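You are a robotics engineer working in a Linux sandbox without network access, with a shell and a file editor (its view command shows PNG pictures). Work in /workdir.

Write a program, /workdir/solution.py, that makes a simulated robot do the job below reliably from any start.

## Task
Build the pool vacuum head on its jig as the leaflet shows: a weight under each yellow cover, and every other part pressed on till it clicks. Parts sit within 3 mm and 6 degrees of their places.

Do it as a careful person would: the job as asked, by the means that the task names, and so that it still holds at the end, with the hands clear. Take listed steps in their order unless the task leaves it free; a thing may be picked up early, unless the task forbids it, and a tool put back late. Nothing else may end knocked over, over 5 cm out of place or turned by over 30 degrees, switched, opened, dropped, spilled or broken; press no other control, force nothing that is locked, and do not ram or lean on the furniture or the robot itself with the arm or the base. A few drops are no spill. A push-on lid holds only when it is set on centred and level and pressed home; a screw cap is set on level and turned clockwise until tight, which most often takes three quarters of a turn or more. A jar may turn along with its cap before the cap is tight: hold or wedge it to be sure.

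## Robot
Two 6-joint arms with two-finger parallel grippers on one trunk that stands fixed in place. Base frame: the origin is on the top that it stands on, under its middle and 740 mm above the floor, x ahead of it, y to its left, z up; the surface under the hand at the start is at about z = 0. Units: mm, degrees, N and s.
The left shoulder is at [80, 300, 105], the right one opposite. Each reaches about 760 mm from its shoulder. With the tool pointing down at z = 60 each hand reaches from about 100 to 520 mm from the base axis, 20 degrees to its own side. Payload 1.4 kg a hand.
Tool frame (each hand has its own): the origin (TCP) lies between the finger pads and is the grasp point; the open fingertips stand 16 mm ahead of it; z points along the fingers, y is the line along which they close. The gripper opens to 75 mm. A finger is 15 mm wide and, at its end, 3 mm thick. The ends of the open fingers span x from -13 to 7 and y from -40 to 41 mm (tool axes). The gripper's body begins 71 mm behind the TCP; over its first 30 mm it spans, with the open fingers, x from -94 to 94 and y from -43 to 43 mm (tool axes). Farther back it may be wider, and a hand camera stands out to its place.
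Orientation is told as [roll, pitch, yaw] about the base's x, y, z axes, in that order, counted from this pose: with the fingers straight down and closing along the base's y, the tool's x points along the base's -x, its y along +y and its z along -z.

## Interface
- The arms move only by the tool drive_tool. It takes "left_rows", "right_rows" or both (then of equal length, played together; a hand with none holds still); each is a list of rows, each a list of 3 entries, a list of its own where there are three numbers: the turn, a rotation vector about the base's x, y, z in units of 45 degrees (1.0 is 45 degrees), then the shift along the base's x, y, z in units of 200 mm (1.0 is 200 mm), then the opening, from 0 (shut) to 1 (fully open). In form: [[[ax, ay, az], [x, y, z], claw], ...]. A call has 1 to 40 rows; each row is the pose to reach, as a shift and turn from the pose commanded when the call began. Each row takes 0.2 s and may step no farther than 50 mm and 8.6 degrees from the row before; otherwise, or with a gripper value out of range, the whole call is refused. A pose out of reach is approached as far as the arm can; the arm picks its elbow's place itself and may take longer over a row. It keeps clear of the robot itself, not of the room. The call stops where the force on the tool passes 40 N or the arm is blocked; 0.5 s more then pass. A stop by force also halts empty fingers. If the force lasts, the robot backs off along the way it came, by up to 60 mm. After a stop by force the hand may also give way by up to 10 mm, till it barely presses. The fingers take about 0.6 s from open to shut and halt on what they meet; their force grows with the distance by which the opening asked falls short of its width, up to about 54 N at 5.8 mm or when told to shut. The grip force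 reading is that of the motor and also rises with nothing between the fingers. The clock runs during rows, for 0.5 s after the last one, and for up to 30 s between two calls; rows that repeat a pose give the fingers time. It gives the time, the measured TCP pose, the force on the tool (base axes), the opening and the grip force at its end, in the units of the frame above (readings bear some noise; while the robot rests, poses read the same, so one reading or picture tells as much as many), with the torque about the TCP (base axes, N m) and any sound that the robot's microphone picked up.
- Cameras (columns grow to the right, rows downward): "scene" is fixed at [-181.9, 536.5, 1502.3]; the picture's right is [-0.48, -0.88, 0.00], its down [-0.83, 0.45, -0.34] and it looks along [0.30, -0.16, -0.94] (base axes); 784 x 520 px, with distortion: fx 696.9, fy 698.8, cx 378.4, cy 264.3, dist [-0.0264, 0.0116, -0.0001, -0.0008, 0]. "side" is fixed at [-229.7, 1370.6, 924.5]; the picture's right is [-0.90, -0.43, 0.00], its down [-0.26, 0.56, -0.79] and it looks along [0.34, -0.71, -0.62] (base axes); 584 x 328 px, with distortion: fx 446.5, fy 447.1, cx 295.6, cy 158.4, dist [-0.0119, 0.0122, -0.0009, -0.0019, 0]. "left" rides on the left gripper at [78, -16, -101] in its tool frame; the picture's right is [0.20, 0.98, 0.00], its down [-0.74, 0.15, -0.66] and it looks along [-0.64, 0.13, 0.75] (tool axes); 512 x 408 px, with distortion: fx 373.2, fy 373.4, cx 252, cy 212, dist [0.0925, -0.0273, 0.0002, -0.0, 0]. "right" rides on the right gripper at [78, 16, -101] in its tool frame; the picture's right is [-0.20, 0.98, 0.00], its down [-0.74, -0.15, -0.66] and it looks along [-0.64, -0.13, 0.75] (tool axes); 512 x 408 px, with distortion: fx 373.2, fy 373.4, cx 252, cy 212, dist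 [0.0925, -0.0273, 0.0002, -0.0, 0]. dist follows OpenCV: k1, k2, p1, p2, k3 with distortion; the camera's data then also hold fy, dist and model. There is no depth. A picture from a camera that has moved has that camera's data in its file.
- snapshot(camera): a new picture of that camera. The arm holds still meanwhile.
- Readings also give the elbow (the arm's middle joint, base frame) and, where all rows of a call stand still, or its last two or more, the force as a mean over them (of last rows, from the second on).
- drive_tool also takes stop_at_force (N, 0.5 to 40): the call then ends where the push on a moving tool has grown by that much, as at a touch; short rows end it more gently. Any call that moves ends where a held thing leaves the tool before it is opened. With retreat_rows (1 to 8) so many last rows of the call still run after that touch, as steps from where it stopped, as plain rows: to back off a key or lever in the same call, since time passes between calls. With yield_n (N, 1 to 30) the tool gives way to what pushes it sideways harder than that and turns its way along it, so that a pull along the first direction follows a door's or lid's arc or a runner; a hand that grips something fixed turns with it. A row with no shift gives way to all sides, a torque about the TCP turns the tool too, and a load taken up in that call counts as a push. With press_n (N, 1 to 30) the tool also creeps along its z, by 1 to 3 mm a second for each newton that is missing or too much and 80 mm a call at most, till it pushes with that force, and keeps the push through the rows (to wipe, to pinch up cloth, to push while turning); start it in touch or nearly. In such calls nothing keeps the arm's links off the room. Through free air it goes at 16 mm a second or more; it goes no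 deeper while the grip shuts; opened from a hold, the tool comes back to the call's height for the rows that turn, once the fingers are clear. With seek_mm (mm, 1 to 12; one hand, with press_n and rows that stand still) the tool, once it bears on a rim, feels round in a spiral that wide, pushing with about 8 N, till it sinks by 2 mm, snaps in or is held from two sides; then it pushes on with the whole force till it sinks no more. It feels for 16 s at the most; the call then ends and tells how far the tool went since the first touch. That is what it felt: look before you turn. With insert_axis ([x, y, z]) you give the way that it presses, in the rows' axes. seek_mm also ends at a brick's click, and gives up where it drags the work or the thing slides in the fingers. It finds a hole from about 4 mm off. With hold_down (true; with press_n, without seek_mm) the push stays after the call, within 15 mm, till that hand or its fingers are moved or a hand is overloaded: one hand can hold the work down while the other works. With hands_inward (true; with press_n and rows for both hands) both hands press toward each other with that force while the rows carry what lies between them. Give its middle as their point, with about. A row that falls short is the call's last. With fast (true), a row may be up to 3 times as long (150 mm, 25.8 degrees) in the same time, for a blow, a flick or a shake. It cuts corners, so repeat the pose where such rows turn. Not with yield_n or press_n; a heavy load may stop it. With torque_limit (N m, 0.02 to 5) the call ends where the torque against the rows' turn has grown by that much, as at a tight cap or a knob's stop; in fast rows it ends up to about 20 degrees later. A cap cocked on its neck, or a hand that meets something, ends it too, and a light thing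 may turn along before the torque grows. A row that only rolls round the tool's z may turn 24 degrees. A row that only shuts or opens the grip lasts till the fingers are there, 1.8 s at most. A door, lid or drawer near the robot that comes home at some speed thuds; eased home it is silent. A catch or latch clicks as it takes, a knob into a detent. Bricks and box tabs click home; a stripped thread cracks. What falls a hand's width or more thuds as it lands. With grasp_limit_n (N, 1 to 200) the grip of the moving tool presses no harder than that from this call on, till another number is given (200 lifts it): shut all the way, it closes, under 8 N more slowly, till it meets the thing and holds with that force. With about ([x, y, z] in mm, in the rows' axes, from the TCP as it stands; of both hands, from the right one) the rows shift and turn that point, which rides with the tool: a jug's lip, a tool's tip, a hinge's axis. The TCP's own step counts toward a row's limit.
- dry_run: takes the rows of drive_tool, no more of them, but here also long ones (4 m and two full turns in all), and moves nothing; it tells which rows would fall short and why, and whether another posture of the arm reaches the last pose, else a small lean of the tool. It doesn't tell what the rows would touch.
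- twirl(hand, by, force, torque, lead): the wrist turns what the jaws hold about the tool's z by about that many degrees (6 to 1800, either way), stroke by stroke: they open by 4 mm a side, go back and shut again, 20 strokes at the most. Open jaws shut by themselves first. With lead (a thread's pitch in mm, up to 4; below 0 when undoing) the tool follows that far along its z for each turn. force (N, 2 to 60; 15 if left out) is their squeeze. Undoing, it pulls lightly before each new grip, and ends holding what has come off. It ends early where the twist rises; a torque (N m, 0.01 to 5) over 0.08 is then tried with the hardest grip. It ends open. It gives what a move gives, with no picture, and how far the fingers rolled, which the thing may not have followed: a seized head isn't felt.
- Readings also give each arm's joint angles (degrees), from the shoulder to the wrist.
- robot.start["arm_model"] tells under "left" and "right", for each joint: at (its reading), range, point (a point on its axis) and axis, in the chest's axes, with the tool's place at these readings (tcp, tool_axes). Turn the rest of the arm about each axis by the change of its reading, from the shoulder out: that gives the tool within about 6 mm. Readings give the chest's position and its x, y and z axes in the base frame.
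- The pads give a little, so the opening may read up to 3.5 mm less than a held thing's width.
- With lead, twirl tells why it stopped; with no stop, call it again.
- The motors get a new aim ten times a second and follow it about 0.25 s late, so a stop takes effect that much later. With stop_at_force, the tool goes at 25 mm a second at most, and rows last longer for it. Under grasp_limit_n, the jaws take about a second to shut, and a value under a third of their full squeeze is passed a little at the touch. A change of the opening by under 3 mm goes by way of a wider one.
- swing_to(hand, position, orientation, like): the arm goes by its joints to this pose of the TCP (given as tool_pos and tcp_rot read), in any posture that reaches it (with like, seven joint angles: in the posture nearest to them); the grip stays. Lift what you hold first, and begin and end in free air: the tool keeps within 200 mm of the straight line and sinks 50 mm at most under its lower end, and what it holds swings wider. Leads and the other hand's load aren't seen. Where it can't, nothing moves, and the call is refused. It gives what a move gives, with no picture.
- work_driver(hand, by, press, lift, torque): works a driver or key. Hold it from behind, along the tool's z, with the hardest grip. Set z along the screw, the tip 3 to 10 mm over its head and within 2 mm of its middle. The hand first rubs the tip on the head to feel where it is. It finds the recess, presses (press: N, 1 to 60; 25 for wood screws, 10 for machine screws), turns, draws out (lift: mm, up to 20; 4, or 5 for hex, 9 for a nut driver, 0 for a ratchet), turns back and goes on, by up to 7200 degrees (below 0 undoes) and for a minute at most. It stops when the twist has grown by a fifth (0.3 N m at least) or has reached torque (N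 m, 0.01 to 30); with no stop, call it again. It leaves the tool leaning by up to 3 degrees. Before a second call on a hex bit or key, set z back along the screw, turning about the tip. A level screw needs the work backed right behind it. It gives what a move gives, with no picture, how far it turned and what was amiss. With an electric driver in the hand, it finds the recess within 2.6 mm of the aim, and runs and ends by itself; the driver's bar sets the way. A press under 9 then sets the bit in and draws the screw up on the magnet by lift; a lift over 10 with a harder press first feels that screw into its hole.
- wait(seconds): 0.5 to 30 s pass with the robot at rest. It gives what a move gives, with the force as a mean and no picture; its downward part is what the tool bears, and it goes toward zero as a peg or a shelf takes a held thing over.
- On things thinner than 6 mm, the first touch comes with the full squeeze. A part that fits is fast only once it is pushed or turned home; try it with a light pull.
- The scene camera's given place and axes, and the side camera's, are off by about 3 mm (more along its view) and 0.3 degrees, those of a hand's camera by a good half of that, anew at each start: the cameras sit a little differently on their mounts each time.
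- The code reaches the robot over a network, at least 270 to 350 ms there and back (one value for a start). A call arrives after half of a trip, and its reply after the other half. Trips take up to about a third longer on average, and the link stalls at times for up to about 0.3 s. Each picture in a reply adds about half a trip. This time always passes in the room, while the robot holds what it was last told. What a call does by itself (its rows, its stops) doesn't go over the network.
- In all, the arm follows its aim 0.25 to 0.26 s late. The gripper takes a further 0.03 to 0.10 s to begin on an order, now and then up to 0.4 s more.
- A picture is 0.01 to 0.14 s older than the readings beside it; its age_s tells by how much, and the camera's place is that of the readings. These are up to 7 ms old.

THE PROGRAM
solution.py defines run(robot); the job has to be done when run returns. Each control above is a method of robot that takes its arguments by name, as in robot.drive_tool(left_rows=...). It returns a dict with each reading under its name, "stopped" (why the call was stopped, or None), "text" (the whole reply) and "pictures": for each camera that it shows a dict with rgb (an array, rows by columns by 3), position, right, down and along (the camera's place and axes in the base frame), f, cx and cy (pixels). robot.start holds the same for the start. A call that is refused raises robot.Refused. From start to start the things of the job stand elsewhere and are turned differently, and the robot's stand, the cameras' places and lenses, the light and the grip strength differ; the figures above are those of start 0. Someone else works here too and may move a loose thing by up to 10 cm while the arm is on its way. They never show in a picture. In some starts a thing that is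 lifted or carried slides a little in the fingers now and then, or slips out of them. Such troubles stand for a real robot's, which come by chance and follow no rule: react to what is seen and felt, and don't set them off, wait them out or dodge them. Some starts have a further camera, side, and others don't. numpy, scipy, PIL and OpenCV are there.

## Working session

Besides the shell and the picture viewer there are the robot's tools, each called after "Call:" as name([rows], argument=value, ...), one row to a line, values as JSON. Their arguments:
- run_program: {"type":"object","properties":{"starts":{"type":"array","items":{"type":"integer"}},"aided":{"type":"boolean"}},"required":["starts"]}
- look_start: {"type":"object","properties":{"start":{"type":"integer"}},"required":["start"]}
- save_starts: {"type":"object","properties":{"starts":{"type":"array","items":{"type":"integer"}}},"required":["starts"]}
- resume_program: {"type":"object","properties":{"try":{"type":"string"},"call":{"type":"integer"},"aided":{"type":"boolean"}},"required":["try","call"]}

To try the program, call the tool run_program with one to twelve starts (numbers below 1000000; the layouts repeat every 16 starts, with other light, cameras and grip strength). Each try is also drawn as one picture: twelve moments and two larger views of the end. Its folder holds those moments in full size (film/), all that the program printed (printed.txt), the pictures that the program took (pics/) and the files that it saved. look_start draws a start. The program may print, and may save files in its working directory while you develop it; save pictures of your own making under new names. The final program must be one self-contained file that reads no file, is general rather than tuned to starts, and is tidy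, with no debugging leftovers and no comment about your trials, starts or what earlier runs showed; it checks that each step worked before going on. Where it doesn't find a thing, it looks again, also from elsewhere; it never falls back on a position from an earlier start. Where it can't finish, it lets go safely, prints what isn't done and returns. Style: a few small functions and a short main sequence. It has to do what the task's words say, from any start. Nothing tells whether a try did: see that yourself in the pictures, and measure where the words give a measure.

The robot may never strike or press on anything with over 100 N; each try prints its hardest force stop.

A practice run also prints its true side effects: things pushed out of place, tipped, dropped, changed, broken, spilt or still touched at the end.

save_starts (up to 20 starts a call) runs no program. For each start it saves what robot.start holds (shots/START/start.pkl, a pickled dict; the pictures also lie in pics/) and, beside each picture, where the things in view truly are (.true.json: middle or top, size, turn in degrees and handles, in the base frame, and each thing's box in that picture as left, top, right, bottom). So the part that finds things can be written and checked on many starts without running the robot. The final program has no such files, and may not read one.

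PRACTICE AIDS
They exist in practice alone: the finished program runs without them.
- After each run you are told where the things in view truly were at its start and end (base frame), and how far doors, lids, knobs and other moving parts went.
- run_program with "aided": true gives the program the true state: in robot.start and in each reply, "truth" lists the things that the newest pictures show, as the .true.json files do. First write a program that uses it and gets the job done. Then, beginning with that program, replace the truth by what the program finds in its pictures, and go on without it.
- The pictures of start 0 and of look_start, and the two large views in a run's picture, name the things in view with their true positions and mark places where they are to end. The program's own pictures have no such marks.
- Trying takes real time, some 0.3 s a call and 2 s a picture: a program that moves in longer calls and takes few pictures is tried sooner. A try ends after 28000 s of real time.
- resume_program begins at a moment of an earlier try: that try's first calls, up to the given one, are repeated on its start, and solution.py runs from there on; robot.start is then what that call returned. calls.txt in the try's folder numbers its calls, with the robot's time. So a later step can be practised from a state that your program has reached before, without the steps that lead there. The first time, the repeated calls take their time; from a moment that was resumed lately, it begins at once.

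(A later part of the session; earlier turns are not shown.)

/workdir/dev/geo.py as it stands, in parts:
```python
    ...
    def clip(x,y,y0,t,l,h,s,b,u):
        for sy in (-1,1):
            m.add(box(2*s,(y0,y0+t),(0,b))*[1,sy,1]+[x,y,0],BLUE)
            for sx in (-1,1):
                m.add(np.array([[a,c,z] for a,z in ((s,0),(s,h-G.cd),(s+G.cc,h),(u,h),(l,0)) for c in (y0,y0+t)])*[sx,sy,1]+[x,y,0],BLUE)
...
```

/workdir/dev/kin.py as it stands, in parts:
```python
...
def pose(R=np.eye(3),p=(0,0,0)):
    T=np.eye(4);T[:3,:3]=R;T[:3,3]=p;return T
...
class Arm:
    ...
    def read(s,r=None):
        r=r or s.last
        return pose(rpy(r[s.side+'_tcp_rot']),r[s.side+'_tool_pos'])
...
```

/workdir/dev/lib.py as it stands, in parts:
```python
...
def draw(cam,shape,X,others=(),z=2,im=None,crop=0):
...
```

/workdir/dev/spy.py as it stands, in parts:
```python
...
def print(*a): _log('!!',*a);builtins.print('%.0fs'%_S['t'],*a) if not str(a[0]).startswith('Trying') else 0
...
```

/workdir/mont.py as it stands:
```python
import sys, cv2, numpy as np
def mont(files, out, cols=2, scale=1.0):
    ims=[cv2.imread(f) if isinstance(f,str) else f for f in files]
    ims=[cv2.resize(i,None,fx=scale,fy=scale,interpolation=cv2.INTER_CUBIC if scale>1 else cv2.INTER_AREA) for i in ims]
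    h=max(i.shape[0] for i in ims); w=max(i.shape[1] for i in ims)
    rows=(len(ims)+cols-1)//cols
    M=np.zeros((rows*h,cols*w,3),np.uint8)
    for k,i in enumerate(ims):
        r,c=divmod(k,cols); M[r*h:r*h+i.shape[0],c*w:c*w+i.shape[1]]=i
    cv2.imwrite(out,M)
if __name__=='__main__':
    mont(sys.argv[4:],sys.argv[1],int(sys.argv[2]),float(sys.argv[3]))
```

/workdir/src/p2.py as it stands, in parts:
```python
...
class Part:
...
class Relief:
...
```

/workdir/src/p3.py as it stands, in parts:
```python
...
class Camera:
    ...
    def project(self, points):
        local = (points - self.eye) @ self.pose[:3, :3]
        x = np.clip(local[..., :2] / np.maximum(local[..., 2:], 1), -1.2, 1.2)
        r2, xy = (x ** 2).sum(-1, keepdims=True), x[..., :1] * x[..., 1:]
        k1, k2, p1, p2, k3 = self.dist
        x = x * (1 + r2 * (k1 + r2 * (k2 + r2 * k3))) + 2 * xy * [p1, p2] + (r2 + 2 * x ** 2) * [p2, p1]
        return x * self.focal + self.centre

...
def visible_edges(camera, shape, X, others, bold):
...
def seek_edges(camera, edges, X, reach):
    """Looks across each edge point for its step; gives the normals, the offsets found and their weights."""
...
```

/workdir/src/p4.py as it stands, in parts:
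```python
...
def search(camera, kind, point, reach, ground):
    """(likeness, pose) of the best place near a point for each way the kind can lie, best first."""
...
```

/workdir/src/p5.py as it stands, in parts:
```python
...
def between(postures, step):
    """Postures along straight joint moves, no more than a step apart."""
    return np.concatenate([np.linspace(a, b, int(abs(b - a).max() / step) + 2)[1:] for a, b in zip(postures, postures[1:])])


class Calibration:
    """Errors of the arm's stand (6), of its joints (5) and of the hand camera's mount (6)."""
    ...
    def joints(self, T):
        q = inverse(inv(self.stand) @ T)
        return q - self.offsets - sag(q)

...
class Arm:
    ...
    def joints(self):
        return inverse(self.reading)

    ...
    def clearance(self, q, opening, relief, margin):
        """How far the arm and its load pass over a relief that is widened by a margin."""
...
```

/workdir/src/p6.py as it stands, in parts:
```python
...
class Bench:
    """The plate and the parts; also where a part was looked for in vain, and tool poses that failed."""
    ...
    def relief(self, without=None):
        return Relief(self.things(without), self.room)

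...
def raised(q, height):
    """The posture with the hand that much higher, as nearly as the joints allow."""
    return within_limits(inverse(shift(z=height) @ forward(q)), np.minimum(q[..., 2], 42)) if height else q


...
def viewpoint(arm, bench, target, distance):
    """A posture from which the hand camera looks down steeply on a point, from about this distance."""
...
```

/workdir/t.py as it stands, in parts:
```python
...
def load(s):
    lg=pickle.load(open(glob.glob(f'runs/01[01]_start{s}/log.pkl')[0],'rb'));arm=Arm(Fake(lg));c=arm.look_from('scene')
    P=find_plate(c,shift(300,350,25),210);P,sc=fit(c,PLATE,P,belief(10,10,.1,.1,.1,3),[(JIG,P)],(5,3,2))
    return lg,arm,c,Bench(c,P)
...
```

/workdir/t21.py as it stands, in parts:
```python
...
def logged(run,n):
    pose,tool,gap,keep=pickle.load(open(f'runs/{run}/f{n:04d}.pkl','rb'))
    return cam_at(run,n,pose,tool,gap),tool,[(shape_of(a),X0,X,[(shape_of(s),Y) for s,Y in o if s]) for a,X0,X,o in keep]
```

```bash
cd /workdir; cat dev/spy.py dev/lib.py dev/exp.py solution.py fv.py; cat t21.py | head -60; cat runs/017_start43/out.txt | head -120
```

```text
# development harness: logs every step, keeps the pictures and the winning fits
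import traceback,builtins
_G=globals();_S=dict(fits=[],n=0,t=0,cam=None,truth=None)
def _log(*a): builtins.print(*a,file=_S['f'],flush=True)
def print(*a): _log('!!',*a);builtins.print('%.0fs'%_S['t'],*a) if not str(a[0]).startswith('Trying') else 0
def _wrap(name,after=None,before=None):
    f=_G[name]
    def g(*a,**k):
        if before: before(*a,**k)
        _S['fits']=[] if name in('measure','sight_seat','check_seated') else _S['fits'];r=None
        try: r=f(*a,**k);return r
        finally:
            if after: after(r,*a,**k)
    _G[name]=g
_fit=fit
def fit(camera,shape,X,prior,others=(),*a,**k):
    r=_fit(camera,shape,X,prior,others,*a,**k);_S['fits'].append((camera,shape,X,r[0],r[1],others))
    if shape is PLATE and _S.get('cal'): _S['calfits'].append('%.2f'%r[1])
    return r
def _name(sh): return next((k for k,v in _G.items() if v is sh or getattr(v,'shape',0) is sh and isinstance(v,Kind)),None)
def _shown(tag,arm):
    im=None;o=[];keep=[]
    for sh in dict.fromkeys(f[1] for f in _S['fits']):
        F=[f for f in _S['fits'] if f[1] is sh];c,_,X0,X,sc,others=max(F,key=lambda f:f[4])
        if tag=='seat' and sh is not PLATE:
            c,_,X0,X,sc,others=min(F,key=lambda f:abs(f[3]-arm.tool@arm.held.pose).sum());o+=['(%.2f %.2f)'%(F[0][4],max(f[4] for f in F[1:]))]
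        im=draw(c,sh,X,others,im=im,z=1);keep.append((_name(sh),F[0][2],X,[(_name(s),Y) for s,Y in others]))
        o+=['%.2f/%d'%(sc,len(F)),(X-F[0][2])[:3,3].round(1),twist(X@inv(F[0][2]))[3:].round(1)]
    if im is not None: cv2.imwrite('f%04d_%s.jpg'%(_S['n'],tag),im);pickle.dump((c.pose,arm.tool,arm.gap,keep),open('f%04d.pkl'%_S['n'],'wb'))
    _log('  #%d'%_S['n'],tag,*o)
_wrap('measure',lambda r,arm,b,p,*a:_shown('m_'+p.kind.name[:3],arm))
_wrap('sight_seat',lambda r,arm,b:_shown('seat',arm))
_wrap('check_seated',lambda r,arm,b,p,s:_shown('check',arm))
_wrap('calibrate',lambda r,arm,b:(_S.update(cal=0),_log('cal',*_S['calfits'],twist(inv(BASE)@arm.calibration.stand@BASE),arm.calibration.offsets)),lambda *a:_S.update(cal=1,calfits=[]))
_wrap('survey',lambda r,arm,b:_log('%.0fs cpu %.0f call %d survey'%(_S['t'],time.process_time(),_S['n']),[b.missing(k) for k in KINDS],'seated',len(b.seated)))
def _mv(m): return None if m is None else '%s at %s like %.2f cost %.0f w %d skew %s q %s stop %s'%(m.part.kind.name,m.part.pose[:3,3].round(),m.part.likeness,m.cost,m.grip.width,m.skew.round(),inverse(m.tool).round(),None if m.stop is None else (m.stop[:3,3].round(),m.stop[2,:3].round(1)))
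def _dump(arm,b):
    P=lambda L:[(KINDS.index(p.kind),p.pose,p.likeness,p.measured) for p in L]
    pickle.dump(dict(plate=b.plate,boards=[X for _,X in b.fixtures[2:]],leaflet=b.leaflet[1],loose=P(b.loose),seated=P(b.seated),shunned=b.shunned,cal=vars(arm.calibration),reading=arm.reading,gap=arm.gap,
        held=arm.held and P([arm.held])),open('b%04d.pkl'%_S['n'],'wb'))
_wrap('recover',None,_dump);_wrap('next_move',None,lambda arm,b,*a:_dump(arm,b))
_wrap('inspect',lambda r,arm,b,p:_log('   inspected',p.kind.name,p.pose[:3,3].round(),'q',arm.joints.round()))
_ts=Bench.take_stock
def _t(self,*a):
    old=self.loose[:];_ts(self,*a);new=[p for p in self.loose if p not in old]
    if new: _log('   found',*['%s %s %.2f;'%(p.kind.name[:3],p.pose[:3,3].round().astype(int),p.likeness) for p in new])
Bench.take_stock=_t
_wrap('next_move',lambda r,*a:_log(' plan',_mv(r)))
_wrap('pick',lambda r,arm,*a:_log(' picked',_mv(r),'gap',arm.gap))
_wrap('press_home',lambda r,arm,g:_log(' pressed',arm.held and arm.held.kind.name,r,(arm.tool-g)[:3,3].round(1),'lead',arm.lead.round(1),'lags',*_S['lags']),lambda *a:_S.update(lags=[]))
_wrap('put_down',lambda r,arm,*a:_log(' put down lags',*_S['lags']),lambda *a:_S.update(lags=[]))
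_wrap('wiggle',lambda *a:_S['lags'].append('W'))
_move=Arm.move;_S['lags']=[]
def _m(self,*a,**k):
    c=self.clicked;r=_move(self,*a,**k);_S['lags'].append('%.1f'%-r[2]+('*' if self.clicked and not c else ''));return r
Arm.move=_m
_look=Arm.look
def _l(self):
    n,b=_S['n'],self.reading;c=_look(self)
    if _S['n']>n+1: _log('  look x%d moved %.1f %.1f'%(_S['n']-n,apart(b,self.reading),angle(b,self.reading)))
    return c
Arm.look=_l
class _Robot:
    def __init__(s,r): s.r=r;s.start=r.start;s.Refused=r.Refused
    def drive_tool(s,**k):
        _S['n']+=1;r=s.r.drive_tool(**k);_S['t']=r['time'];_S['last']=r
        x={a:v for a,v in r.items() if not a.startswith(('left_','right_','chest','left joints','right joints','stopped in','stops so far')) and a not in('text','time','truth','pictures') and v and v!='snap'}
        F=norm(r['left_ft_force'])
        if x or F>25: _log('  call',_S['n'],x,'F',r['left_ft_force'],'at',r['left_tool_pos'])
        return r
    def snapshot(s,**k):
        _S['n']+=1;return s.r.snapshot(**k)
_run=run
def run(robot):
    _S['f']=open('out.txt','w');t0=time.time()
    try: _run(_Robot(robot))
    except Exception: _log(traceback.format_exc());raise
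    finally: _log('real',time.strftime('%H:%M:%S',time.gmtime(t0)),time.strftime('%H:%M:%S'))
import glob
for f in sorted(glob.glob('/workdir/src/p[1-9].py')): exec(compile(open(f).read(),f,'exec'))
import sys,pickle,time,json;sys.path.insert(0,'/workdir')
from mont import mont
np.set_printoptions(precision=2,suppress=True,linewidth=170)
def draw(cam,shape,X,others=(),z=2,im=None,crop=0):
    if im is None: im=cv2.resize(cam.rgb[...,::-1].clip(0,255).astype(np.uint8),None,fx=z,fy=z,interpolation=cv2.INTER_CUBIC)
    E=visible_edges(cam,shape,X,others,False)
    if len(E.points):
        _,e,w=seek_edges(cam,E,X,2)
        for p,g in zip((cam.project(apply(X,E.points))+.5)*z-.5,(w>.2)&(abs(e)<1.2)): cv2.circle(im,tuple((p*16).astype(int).tolist()),12,(0,255,0) if g else (0,0,255),-1,cv2.LINE_AA,4)
    if crop: im=cv2.getRectSubPix(im,(crop*z,crop*z),tuple((cam.project(X[:3,3])*z).tolist()))
    return im
exec(open('/workdir/dev/lib.py').read())
exec(open('/workdir/dev/spy.py').read())
import sys; sys.path.insert(0,'/workdir/dev')
from exp import run
import sys,glob
from mont import mont
import cv2
ims=[];run=None
for a in sys.argv[2:]:
    if not a.isdigit(): run=glob.glob('runs/'+a.replace(':','_start'))[0];continue
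    im=cv2.imread(glob.glob(f'{run}/f{int(a):04d}_*')[0])[:340,50:470].copy();cv2.putText(im,a,(5,18),0,.6,(0,0,255),2);ims.append(im)
mont(ims,'v/a.png',int(sys.argv[1]),1)
exec(open('t20.py').read())
def cam_at(run,n,pose,tool,gap):
    c=Camera(callpic(run,n));c.pose=pose;c.screens=[(fingers(round(gap)),tool)];c.blind[360:]=1;return c
def hviews(run):
    X,cams=pickle.load(open(f'runs/{run}/handle.pkl','rb'));return X,[cam_at(run,n,p,t,g) for p,t,g,n in cams]
def shape_of(n):
    v=globals().get(n);return v.shape if isinstance(v,Kind) else v
def logged(run,n):
    pose,tool,gap,keep=pickle.load(open(f'runs/{run}/f{n:04d}.pkl','rb'))
    return cam_at(run,n,pose,tool,gap),tool,[(shape_of(a),X0,X,[(shape_of(s),Y) for s,Y in o if s]) for a,X0,X,o in keep]
   found wei [192 -50   7] 0.85; wei [578  43   7] 0.84; wei [277 -20   7] 0.84; cov [262  90   9] 0.81; cov [405  49   9] 0.80; cov [423 206   9] 0.80; whe [254 838  19] 0.76; cov [425 287   9] 0.75; wei [113 187   7] 0.73; whe [179 575  15] 0.73; whe [229 690  28] 0.72; whe [341 569  19] 0.72; whe [390 780  19] 0.71; whe [582 603  19] 0.71; whe [117 740  19] 0.68; whe [ 31 511  19] 0.68; hos [417 366  34] 0.57; han [393 433  15] 0.53;
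cal 0.66 0.72 0.65 0.68 0.69 0.70 0.66 0.67 [-18.97   1.44   1.09   0.06   0.13   0.19] [ 0.   -0.69 -0.51 -3.03 -1.39  1.43]
  #24 m_han 0.37/12 [ 1.3 -2.6 -1.8] [1.5 7.8 1.4]
   inspected handle [393. 433.  15.] q [ -22.    7.   94.   72.   91. -112.]
90s cpu 49 call 24 survey [0, 0, 0, 0, 1] seated 0
!! Trying again: the handle is not where it was seen.
   found han [393 433  15] 0.39;
  #31 m_han 0.40/12 [ 0.9 -1.7 -1.7] [1.7 8.3 1.5]
   inspected handle [393. 433.  15.] q [ -22.    7.   94.   72.   91. -112.]
123s cpu 62 call 31 survey [0, 0, 0, 0, 1] seated 0
!! Trying again: the handle is not where it was seen.
   found han [358 337  50] 0.37;
  #37 m_han 0.39/12 [16.4 25.2 18.3] [-14.5 -95.4 144.6]
   inspected handle [358. 337.  50.] q [-5. -1. 94. 79. 92. 91.]
152s cpu 76 call 37 survey [0, 0, 0, 0, 1] seated 0
!! Trying again: the handle is not where it was seen.
   found whe [179 575  15] 0.91; whe [341 569  19] 0.91; whe [229 690  28] 0.91; han [ 431 -110   15] 0.61;
  #45 m_han 0.00/12 [-0.  0. -0.] [23.2 26.2 -0. ]
   inspected handle [ 431. -110.   15.] q [ 47.  27.  77.  49.  91. 107.]
203s cpu 106 call 45 survey [0, 0, 0, 0, 1] seated 0
!! Trying again: the handle is not where it was seen.
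   found whe [179 575  15] 0.72; whe [229 690  28] 0.72; whe [341 569  19] 0.71;
   found whe [179 575  15] 0.91; whe [341 569  19] 0.91; whe [229 690  28] 0.91; han [ 396 -136   37] 0.58;
  #53 m_han 0.19/12 [-44.  -63.3 -22.9] [-18.1 -39.7  50.6]
   inspected handle [ 396. -136.   37.] q [ 51.  26.  73.  54.  91. 107.]
257s cpu 137 call 53 survey [0, 0, 0, 0, 1] seated 0
!! Trying again: the handle is not where it was seen.
   found whe [179 575  15] 0.73; whe [229 690  28] 0.72; whe [341 569  19] 0.71; han [370 331  15] 0.37;
  #58 m_han 0.37/12 [ 7.4 19.1 53.8] [ 36.7 112.1 119.7]
   inspected handle [370. 331.  15.] q [ -3.   1. 100.  72.  92.  90.]
288s cpu 152 call 58 survey [0, 0, 0, 0, 1] seated 0
!! Trying again: the handle is not where it was seen.
   found whe [179 575  15] 0.91; whe [341 569  19] 0.91; whe [229 690  28] 0.91; han [ 388 -142   15] 0.56;
  #66 m_han 0.16/12 [-48.3 -45.3  22.8] [-43.1 -18.3 -85.6]
   inspected handle [ 388. -142.   15.] q [ 52.  26.  78.  49.  91. 107.]
343s cpu 187 call 66 survey [0, 0, 0, 0, 1] seated 0
!! Trying again: the handle is not where it was seen.
   found whe [179 575  15] 0.73; whe [341 569  19] 0.72; whe [229 690  28] 0.72;
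   found whe [179 575  15] 0.91; whe [341 569  19] 0.91; whe [229 690  28] 0.91; han [ 435 -110   15] 0.48;
  #75 m_han 0.00/12 [ 2.5 -2.2  0.1] [-23.6 -25.8  -2.6]
   inspected handle [ 435. -110.   15.] q [ 47.  28.  76.  49.  91. 107.]
398s cpu 217 call 75 survey [0, 0, 0, 0, 1] seated 0
!! Trying again: the handle is not where it was seen.
   found whe [179 575  15] 0.73; whe [229 690  28] 0.72; whe [341 569  19] 0.71;
   found whe [341 569  19] 0.91; whe [179 575  15] 0.91; whe [229 690  28] 0.91; han [ 398 -138   37] 0.45;
  #84 m_han 0.23/12 [-42.5 -63.4 -22.9] [-32.5  31.2  66.2]
   inspected handle [ 398. -138.   37.] q [ 51.  27.  71.  55.  91. 107.]
448s cpu 243 call 84 survey [0, 0, 0, 0, 1] seated 0
!! Trying again: the handle is not where it was seen.
   found whe [179 575  15] 0.72; whe [229 690  28] 0.72; whe [341 569  19] 0.72;
   found whe [341 569  19] 0.91; whe [179 575  15] 0.91; whe [229 690  28] 0.91; han [ 435 -110   15] 0.34;
  #92 m_han 0.00/12 [-18.5 -46.2  52.8] [ 82.3 -38.8  25.3]
   inspected handle [ 435. -110.   15.] q [ 47.  28.  76.  50.  91. 107.]
499s cpu 271 call 92 survey [0, 0, 0, 0, 1] seated 0
!! Trying again: the handle is not where it was seen.
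   found whe [179 575  15] 0.73; whe [229 690  28] 0.72; whe [341 569  19] 0.71;
   found whe [179 575  15] 0.91; whe [229 690  28] 0.91; whe [341 569  19] 0.91; han [ 397 -135   37] 0.32;
  #100 m_han 0.18/12 [-42.5 -66.6 -23. ] [-33.   31.1  66.4]
   inspected handle [ 397. -135.   37.] q [ 51.  26.  72.  55.  91. 107.]
554s cpu 303 call 100 survey [0, 0, 0, 0, 1] seated 0
!! Trying again: the handle is not where it was seen.
   found whe [179 575  15] 0.73; whe [229 690  28] 0.72; whe [341 569  19] 0.71;
   found whe [341 569  19] 0.91; whe [179 575  15] 0.91; whe [229 690  28] 0.91;
586s cpu 325 call 106 survey [0, 0, 0, 0, 1] seated 0
 plan weight at [192. -50.   7.] like 0.85 cost 2 w 28 skew [ 0. -0.  0.] q [63. 28. 93. 59. 90. 71.] stop None
Traceback (most recent call last):
  File "<string>", line 76, in run
  File "/workdir/src/p7.py", line 344, in run
    assemble(arm, bench)
    ~~~~~~~~^^^^^^^^^^^^
  File "/workdir/src/p7.py", line 329, in assemble
    advance(arm, bench)
    ~~~~~~~^^^^^^^^^^^^
  File "/workdir/src/p7.py", line 317, in advance
    move = pick(arm, bench, choose(arm, bench, kind, bench.plate @ seat))
                            ~~~~~~^^^^^^^^^^^^^^^^^^^^^^^^^^^^^^^^^^^^^^
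  File "/workdir/src/p7.py", line 115, in choose
    doubtful = [part for part in [move.part] + bench.parts(kind) * (move.part.kind is not kind or move.cost > CRAMPED) if not part.measured]
                                               ~~~~~~~~~~~~~~~~~~^~~~~~~~~~~~~~~~~~~~~~~~~~~~~~~~~~~~~~~~~~~~~~~~~~~~~
TypeError: can't multiply sequence by non-int of type 'numpy.bool'

real 00:17:03 00:28:23
```

```bash
cd /workdir; python fv.py 3 017:43 24 31 37 017:42 $(ls runs/017_start42 | grep m_han | head -2 | cut -c2-5); head -30 runs/017_start42/out.txt; ls runs/017_start43/pics | head -50
```

```text
   found cov [390 -24   9] 0.90; wei [134 104   7] 0.86; cov [254  67   9] 0.85; cov [424 115   9] 0.85; wei [437 358   7] 0.84; cov [563  28   9] 0.81; wei [ 57 116   7] 0.81; wei [249 -53   7] 0.79; whe [521 576  19] 0.78; whe [178 723  15] 0.74; whe [529 679  19] 0.73; whe [171 625  19] 0.70; whe [344 665  28] 0.70; whe [125 741  19] 0.69; whe [381 835  19] 0.69; hos [425 450  34] 0.64; whe [304 570  19] 0.63; han [360 508  37] 0.47;
cal 0.72 0.76 0.67 0.70 0.71 0.73 0.72 0.68 [11.7   3.7  -0.45 -0.1  -0.18 -0.29] [ 0.   -0.34  0.29  2.41 -0.31  2.55]
   found whe [160 732  15] 0.84;
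  #23 m_han 0.55/12 [-4.   3.4  1.9] [-31.9 -27.3  18.2]
   inspected handle [356. 511.  39.] q [-34.   6.  88.  72.  91.  88.]
87s cpu 48 call 23 survey [0, 0, 0, 0, 0] seated 0
 plan handle at [356. 511.  39.] like 0.47 cost 32 w 28 skew [0. 0. 0.] q [-34. -12. 132.  25.  92.   5.] stop (array([ 51., 560.,  68.]), array([0., 0., 1.]))
  #26 m_wei 0.74/4 [-2.2 -2.5 -0.4] [-1.5 -1.9 -4.2]
   inspected weight [132. 101.   7.] q [  78.  -15.  126.   66.   90. -104.]
 plan handle at [356. 511.  39.] like 0.47 cost 32 w 28 skew [0. 0. 0.] q [-34. -12. 132.  25.  92.   5.] stop (array([ 51., 560.,  68.]), array([0., 0., 1.]))
  #28 m_wei 0.76/4 [ 0.9  0.7 -0.9] [   0.7   -1.3 -177. ]
   inspected weight [438. 359.   6.] q [  -5.    8.  107.   52.   91. -109.]
 plan handle at [356. 511.  39.] like 0.47 cost 32 w 28 skew [0. 0. 0.] q [-34. -12. 132.  25.  92.   5.] stop (array([ 51., 560.,  68.]), array([0., 0., 1.]))
  #30 m_wei 0.82/4 [-1.8 -4.8 -0.2] [-1.9 -2.6 -6.8]
   inspected weight [ 55. 111.   7.] q [ 101.  -20.  130.   67.   90. -103.]
 plan handle at [356. 511.  39.] like 0.47 cost 32 w 28 skew [0. 0. 0.] q [-34. -12. 132.  25.  92.   5.] stop (array([ 51., 560.,  68.]), array([0., 0., 1.]))
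   inspected weight [249. -53.   7.] q [ 101.  -20.  130.   67.   90. -103.]
!! Trying again: no free way.
139s cpu 62 call 35 survey [0, 0, 0, 0, 0] seated 0
 plan handle at [356. 511.  39.] like 0.47 cost 32 w 28 skew [0. 0. 0.] q [-34. -12. 132.  25.  92.   5.] stop (array([ 51., 560.,  68.]), array([0., 0., 1.]))
  #38 m_wei 0.64/4 [ 0.3 -2.9  0.6] [1.  0.4 4.6]
   inspected weight [250. -56.   8.] q [  67.   14.   99.   54.   91. -107.]
 plan handle at [356. 511.  39.] like 0.47 cost 32 w 28 skew [0. 0. 0.] q [-34. -12. 132.  25.  92.   5.] stop (array([ 51., 560.,  68.]), array([0., 0., 1.]))
  #42 m_han 0.71/5 [ 2.6 -1.7  1.1] [-0.3 -0.3 -0.7]
 picked handle at [359. 509.  41.] like 0.47 cost 32 w 28 skew [0. 0. 0.] q [-34. -12. 132.  25.  92.   5.] stop (array([ 51., 560.,  68.]), array([0., 0., 1.])) gap 28.4
 put down lags -0.2 -0.1 -0.7 -0.8 -0.7 -0.2 1.0 2.5 1.2 0.2
  #64 m_han 0.89/12 [2.3 0.4 0.1] [  -0.4    0.9 -179.6]
   inspected handle [ 54. 561.  68.] q [-93. -12.  98.  81.  91.  87.]
206s cpu 74 call 64 survey [0, 0, 0, 0, 0] seated 0
 plan weight at [132. 101.   7.] like 0.86 cost 1 w 28 skew [ 0. -0.  0.] q [ 67.  -1. 130.  49.  91.  19.] stop None
000_left.json
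000_left.png
000_right.json
000_right.png
000_scene.json
000_scene.png
000_side.json
000_side.png
004_scene.json
004_scene.png
007_left.json
007_left.png
010_left.json
010_left.png
012_left.json
012_left.png
015_left.json
015_left.png
018_left.json
018_left.png
020_left.json
020_left.png
023_left.json
023_left.png
026_left.json
026_left.png
029_scene.json
029_scene.png
033_left.json
033_left.png
039_scene.json
039_scene.png
043_left.json
043_left.png
049_scene.json
049_scene.png
052_left.json
052_left.png
056_scene.json
056_scene.png
060_scene.json
060_scene.png
063_left.json
063_left.png
067_scene.json
067_scene.png
071_scene.json
071_scene.png
074_left.json
074_left.png
```

View /workdir/v/a.png

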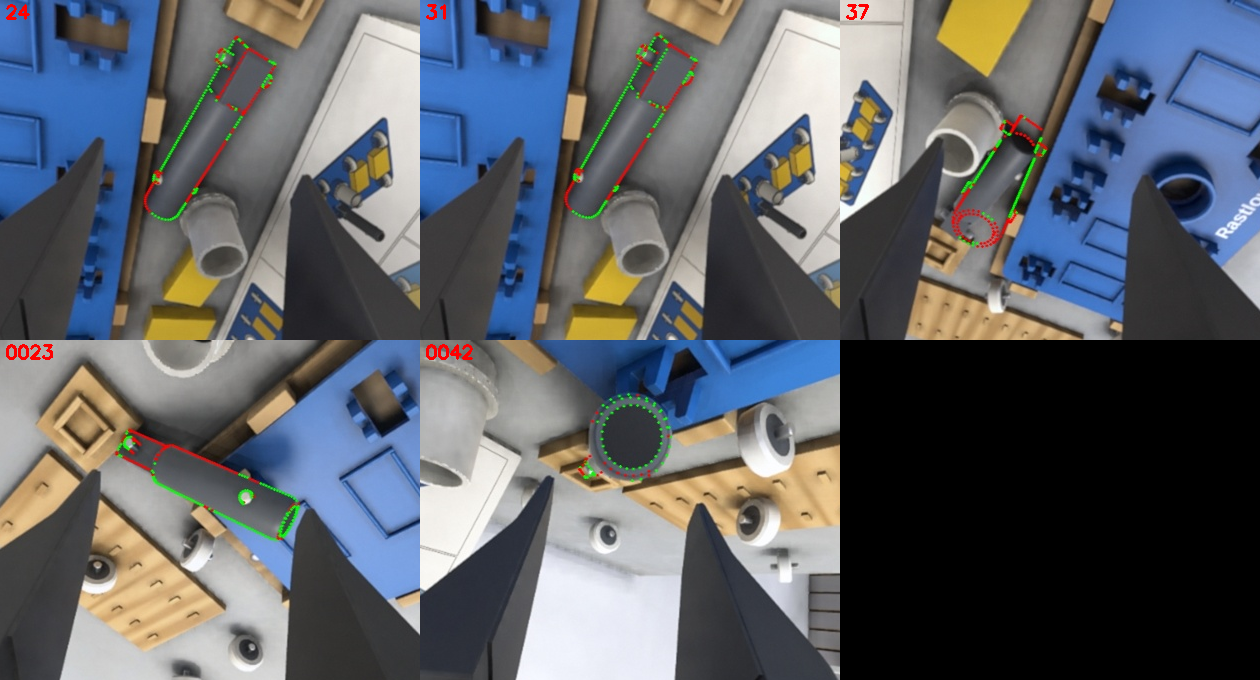

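```bash
cd /workdir; cat t20.py | head -30; cat > t34.py <<'E'
exec(open('t21.py').read().split("if __name__")[0])
import glob
def bench_of(run,n):
    f=[x for x in sorted(glob.glob(f'runs/{run}/b*.pkl')) if int(x[-8:-4])>=n]
    d=pickle.load(open(f[0],'rb'));return d
if __name__=='__main__':
  for run,ns in (('017_start43',(24,31,37,53,58,84)),('017_start42',(23,42,64))):
    for n in ns:
        cam,tool,F=logged(run,n);sh,X0,X,others=F[0]
        d=bench_of(run,n);g=Relief([(PLATE,d['plate']),(JIG,d['plate']),(RACK,d['boards'][0]),(NEST,d['boards'][1])])
        S=search(cam,HANDLE,X0[:3,3],18+HANDLE.shape.radius/2,g)[:3]
        E=visible_edges(cam,sh,X,others,False);_,o,w=seek_edges(cam,E,X,2)
        print(run,n,[('%.2f'%s,Y[:3,3].round(),Y[:3,2].round(1)) for s,Y in S],'n',len(o),'w',np.percentile(w,[10,25,50,75]),'in',np.mean((abs(o)<1.2)&(w>0)),np.mean((abs(o)<1.2)*w))
E
python t34.py
```

```text
exec(open('/workdir/dev/lib.py').read())
from PIL import Image
def pic(run,n,name='left'):
    d=json.load(open(f'/workdir/runs/{run}/pics/{n:03d}_{name}.json'));d['rgb']=np.array(Image.open(f'/workdir/runs/{run}/pics/{n:03d}_{name}.png').convert('RGB'));return d
import os
def callpic(run,c):
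    calls=[int(l.split()[0]) for l in open(f'runs/{run}/calls.txt') if 'snapshot' in l]
    pics=sorted((int(f.split('_')[0]),f.split('_')[1][:-4]) for f in os.listdir(f'runs/{run}/pics') if f.endswith('.png'))
    return pic(run,*pics[len(pics)-len(calls):][calls.index(c)])
017_start43 24 [('0.41', array([393., 430.,  15.]), array([-0.3, -0.9,  0. ])), ('0.39', array([388., 447.,  37.]), array([-0.4, -0.8,  0.4])), ('0.38', array([400., 430.,  15.]), array([-0.2, -1. ,  0. ]))] n 253 w [0.   0.22 0.59 0.86] in 0.5375494071146245 0.38389967103448797
017_start43 31 [('0.43', array([393., 430.,  15.]), array([-0.3, -0.9,  0. ])), ('0.39', array([390., 450.,  37.]), array([-0.4, -0.8,  0.4])), ('0.37', array([395., 433.,  15.]), array([0.3, 0.9, 0. ]))] n 255 w [0.   0.23 0.6  0.91] in 0.5411764705882353 0.39719877225755795
017_start43 37 [('0.29', array([372., 344.,  68.]), array([0., 0., 1.])), ('0.27', array([373., 340.,  68.]), array([0., 0., 1.])), ('0.27', array([377., 362.,  68.]), array([0., 0., 1.]))] n 272 w [0.   0.   0.46 1.  ] in 0.45588235294117646 0.38416570861950217
017_start43 53 [('0.17', array([ 353., -192.,   37.]), array([ 0.7, -0.6,  0.4])), ('0.15', array([ 361., -195.,   15.]), array([ 0.9, -0.5,  0. ])), ('0.15', array([ 361., -195.,   15.]), array([-0.8,  0.6,  0. ]))] n 124 w [0.   0.   0.   0.35] in 0.2903225806451613 0.18985198027071382
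017_start43 58 [('0.28', array([375., 337.,  68.]), array([0., 0., 1.])), ('0.28', array([375., 334.,  68.]), array([0., 0., 1.])), ('0.26', array([377., 347.,  68.]), array([0., 0., 1.]))] n 274 w [0.   0.   0.16 1.  ] in 0.42700729927007297 0.36835827012036104
017_start43 84 [('0.18', array([ 355., -194.,   37.]), array([ 0.7, -0.6,  0.4])), ('0.17', array([ 363., -197.,   15.]), array([-0.8,  0.6,  0. ])), ('0.16', array([ 363., -197.,   15.]), array([ 0.9, -0.5,  0. ]))] n 124 w [0.   0.   0.   0.56] in 0.3548387096774194 0.2240207624446974
017_start42 23 [('0.49', array([345., 502.,  40.]), array([1. , 0.3, 0. ])), ('0.46', array([353., 492.,  63.]), array([0.9, 0.1, 0.4])), ('0.44', array([348., 504.,  40.]), array([-1. , -0.3,  0. ]))] n 263 w [0.  0.4 1.  1. ] in 0.5817490494296578 0.5606659942328253
017_start42 42 [('0.57', array([365., 527.,  37.]), array([-0.6, -0.6,  0.4])), ('0.51', array([363., 502.,  46.]), array([-0.7, -0.5,  0.4])), ('0.43', array([352., 535.,  37.]), array([-0.5, -0.7,  0.4]))] n 94 w [0.08 0.84 1.   1.  ] in 0.7553191489361702 0.7134058431815781
017_start42 64 [('0.75', array([ 51., 561.,  68.]), array([0., 0., 1.])), ('0.74', array([ 51., 561.,  68.]), array([0., 0., 1.])), ('0.72', array([ 49., 561.,  68.]), array([0., 0., 1.]))] n 266 w [1. 1. 1. 1.] in 0.8984962406015038 0.8889371374783809
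```

```bash
cd /workdir; cat > t35.py <<'E'
exec(open('t34.py').read().split("if __name__")[0])
cam,tool,F=logged('017_start43',24);sh,X0,X,others=F[0]
a=draw(cam,sh,X,others,z=4,crop=220)
b=cv2.getRectSubPix(cv2.resize((cam.rgb[...,::-1]*1.5).clip(0,255).astype(np.uint8),None,fx=4,fy=4,interpolation=cv2.INTER_CUBIC),(880,880),tuple((cam.project(X[:3,3])*4).tolist()))
mont([a,b],'v/a.png',2,.8);print(X)
E
python t35.py
```

```text
Traceback (most recent call last):
  File "/workdir/t35.py", line 1, in <module>
    exec(open('t34.py').read().split("if __name__")[0])
    ~~~~^^^^^^^^^^^^^^^^^^^^^^^^^^^^^^^^^^^^^^^^^^^^^^^
  File "<string>", line 1
    exec(open('t21.py').read().split("
                                     ^
SyntaxError: unterminated string literal (detected at line 1)
```

View /workdir/v/a.png

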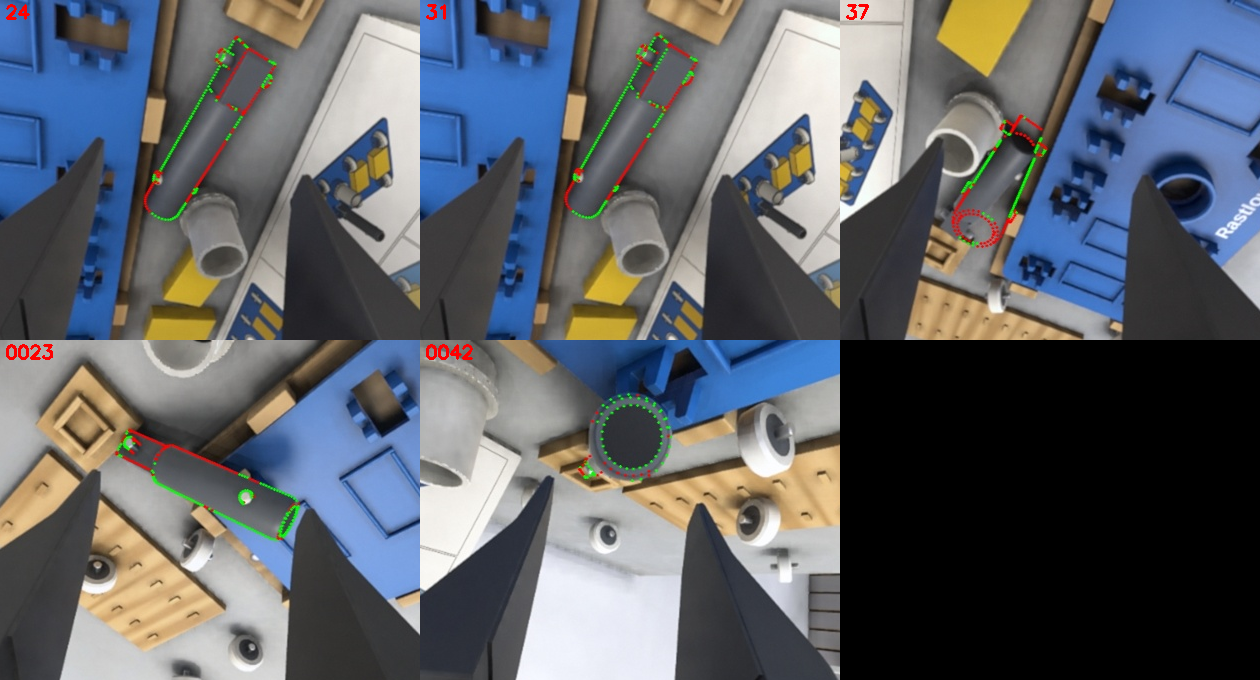

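```bash
cd /workdir; (cat t20.py; sed -n '2,$p' t21.py | sed '/^if __name__/,$d'; cat <<'E'
import glob
def dump_at(run,n):
    f=[x for x in sorted(glob.glob(f'runs/{run}/b*.pkl')) if int(x[-8:-4])>=n]
    return pickle.load(open(f[0],'rb'))
def restore(run,n):
    d=dump_at(run,n);b=Bench.__new__(Bench);b.plate=d['plate'];b.leaflet=(LEAFLET,d['leaflet'])
    b.fixtures=[(PLATE,b.plate),(JIG,b.plate),(RACK,d['boards'][0]),(NEST,d['boards'][1])]
    b.ground=Relief(b.fixtures);b.room=Relief([b.leaflet,(WALL,b.plate),(ROBOT,ORIGIN)],b.ground)
    P=lambda L:[Part(KINDS[k],X,l,X,m) for k,X,l,m in L]
    b.loose,b.seated,b.ghosts,b.shunned,b.first_picture=P(d['loose']),P(d['seated']),[],d['shunned'],None
    a=Arm.__new__(Arm);a.calibration=Calibration();vars(a.calibration).update(d['cal']);a.reading=a.command=d['reading'];a.gap=d['gap'];a.opening=75
    a.held=d['held'] and P(d['held'])[0];a.lead=np.zeros(3);a.follow=lambda w:print('follow',*[q.round() for q in w])
    return a,b
E
) > dev/h.py; sed -i "1s/.*/exec(open('dev\/h.py').read())/" t35.py; python t35.py
```

```text
[[ -0.14   0.94  -0.3  394.41]
 [  0.02  -0.3   -0.95 430.01]
 [ -0.99  -0.14   0.02  12.9 ]
 [  0.     0.     0.     1.  ]]
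```

View /workdir/v/a.png

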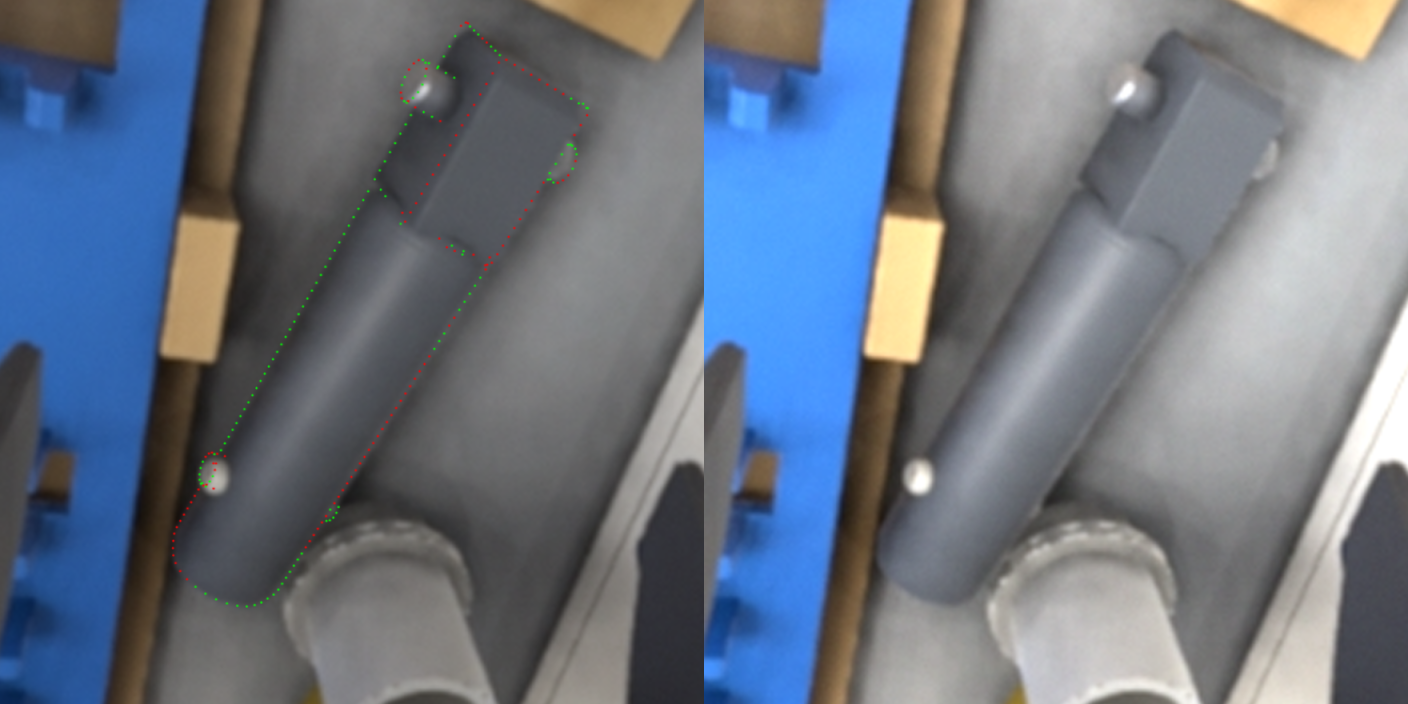

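```bash
cd /workdir; cat > t36.py <<'E'
exec(open('dev/h.py').read())
a,b=restore('017_start42',31)
print(a.joints.round())
p=[p for p in b.loose if p.kind is WEIGHT and abs(p.pose[0,3]-249)<5][0]
g=viewpoint(a,b,p.pose[:3,3],150+1.7*p.kind.shape.radius);print(g.round())
start=a.joints;relief=b.relief()
ends = [[raised(q, height) for height in (0, 45, 100, 170)] for q in (start, g)]
for x in ends: print(np.round(x))
ways = [[start, a_, *via, b_, g] for a_, b_ in product(*ends) for via in ([], [np.r_[a_[0], TUCKED], np.r_[b_[0], TUCKED]])]
for way in ways:
    q=between(way,1.5);near,wide=(a.clearance(q,75,relief,m) for m in (2,22))
    print(len(q),near.min().round(),near.argmin(),q[near.argmin()].round(),(near<0).sum(),round(len(q) + 15 * np.clip(1 - wide / 22, 0, 1).sum() + 300 * (near < 0).sum()),near[0].round())
E
python t36.py
```

```text
[-140.    8.   78.   58.   90.   -0.]
[  67.   14.   99.   54.   91. -107.]
[[-140.    8.   78.   58.   90.   -0.]
 [-140.   13.   62.   71.   90.   -0.]
 [-140.   19.   42.   84.   90.   -0.]
 [-140.   15.   42.   86.   90.   -0.]]
[[  67.   14.   99.   54.   91. -107.]
 [  67.   14.   89.   64.   91. -107.]
 [  67.   15.   75.   77.   91. -107.]
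 [  67.   24.   45.   86.   91. -107.]]
140 54.0 79 [-22.  12.  90.  56.  91. -62.] 0 140 66.0
227 59.0 225 [  67.   14.   99.   54.   91. -107.] 0 227 66.0
146 59.0 145 [  67.   14.   99.   54.   91. -107.] 0 146 66.0
233 59.0 232 [  67.   14.   99.   54.   91. -107.] 0 233 66.0
155 59.0 154 [  67.   14.   99.   54.   91. -107.] 0 155 66.0
242 59.0 241 [  67.   14.   99.   54.   91. -107.] 0 242 66.0
175 55.0 138 [  67.   24.   45.   86.   91. -107.] 0 175 66.0
262 55.0 225 [  67.   24.   45.   86.   91. -107.] 0 262 66.0
151 58.0 93 [-17.  14.  84.  61.  91. -64.] 0 151 65.0
248 59.0 246 [  67.   14.   99.   54.   91. -107.] 0 248 65.0
157 59.0 156 [  67.   14.   99.   54.   91. -107.] 0 157 65.0
254 59.0 253 [  67.   14.   99.   54.   91. -107.] 0 254 65.0
166 59.0 165 [  67.   14.   99.   54.   91. -107.] 0 166 65.0
263 59.0 262 [  67.   14.   99.   54.   91. -107.] 0 263 65.0
186 55.0 149 [  67.   24.   45.   86.   91. -107.] 0 186 65.0
283 55.0 246 [  67.   24.   45.   86.   91. -107.] 0 283 65.0
164 59.0 162 [  67.   14.   99.   54.   91. -107.] 0 164 65.0
274 59.0 272 [  67.   14.   99.   54.   91. -107.] 0 274 65.0
170 59.0 169 [  67.   14.   99.   54.   91. -107.] 0 170 65.0
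280 59.0 279 [  67.   14.   99.   54.   91. -107.] 0 280 65.0
179 59.0 178 [  67.   14.   99.   54.   91. -107.] 0 179 65.0
289 59.0 288 [  67.   14.   99.   54.   91. -107.] 0 289 65.0
199 55.0 162 [  67.   24.   45.   86.   91. -107.] 0 199 65.0
309 55.0 272 [  67.   24.   45.   86.   91. -107.] 0 309 65.0
164 59.0 162 [  67.   14.   99.   54.   91. -107.] 0 164 65.0
274 59.0 272 [  67.   14.   99.   54.   91. -107.] 0 274 65.0
170 59.0 169 [  67.   14.   99.   54.   91. -107.] 0 170 65.0
280 59.0 279 [  67.   14.   99.   54.   91. -107.] 0 280 65.0
179 59.0 178 [  67.   14.   99.   54.   91. -107.] 0 179 65.0
289 59.0 288 [  67.   14.   99.   54.   91. -107.] 0 289 65.0
199 55.0 162 [  67.   24.   45.   86.   91. -107.] 0 199 65.0
309 55.0 272 [  67.   24.   45.   86.   91. -107.] 0 309 65.0
```

```bash
cd /workdir; ls runs/017_start42/b*; sed -i "s/restore('017_start42',31)/restore('017_start42',30)/; s/^for way in ways:/for way in ways[::3]:/" t36.py; python t36.py
```

```text
runs/017_start42/b0023.pkl
runs/017_start42/b0026.pkl
runs/017_start42/b0028.pkl
runs/017_start42/b0030.pkl
runs/017_start42/b0035.pkl
runs/017_start42/b0038.pkl
runs/017_start42/b0064.pkl
[ 101.  -20.  130.   67.   90. -103.]
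[  67.   14.   99.   54.   91. -107.]
[[ 101.  -20.  130.   67.   90. -103.]
 [ 101.  -20.  120.   78.   90. -103.]
 [ 101.  -18.  106.   86.   90. -103.]
 [ 101.  -12.   84.   86.   90. -103.]]
[[  67.   14.   99.   54.   91. -107.]
 [  67.   14.   89.   64.   91. -107.]
 [  67.   15.   75.   77.   91. -107.]
 [  67.   24.   45.   86.   91. -107.]]
26 -553.0 6 [  92.  -12.  122.   64.   90. -104.] 9 2948 58.0
172 -521.0 18 [101. -18. 122.  65.  90. -76.] 62 19966 58.0
94 -530.0 10 [  95.  -12.  115.   71.   90. -103.] 20 6574 58.0
172 -513.0 69 [101. -14. 100.  61.  90.  -9.] 61 19582 58.0
54 -493.0 14 [  92.  -11.  108.   78.   90. -104.] 9 3009 58.0
207 -513.0 69 [101. -14. 100.  61.  90.  -9.] 61 19617 58.0
47 -478.0 27 [  84.   -3.   98.   75.   91. -105.] 9 2957 59.0
197 -510.0 78 [101. -14.  99.  62.  90. -10.] 64 20582 59.0
55 -498.0 15 [ 101.  -16.  106.   77.   90. -103.] 29 9393 59.0
202 -504.0 99 [101. -13.  99.  60.  90.   0.] 97 30975 59.0
93 -498.0 15 [ 101.  -16.  106.   77.   90. -103.] 30 9761 59.0
```

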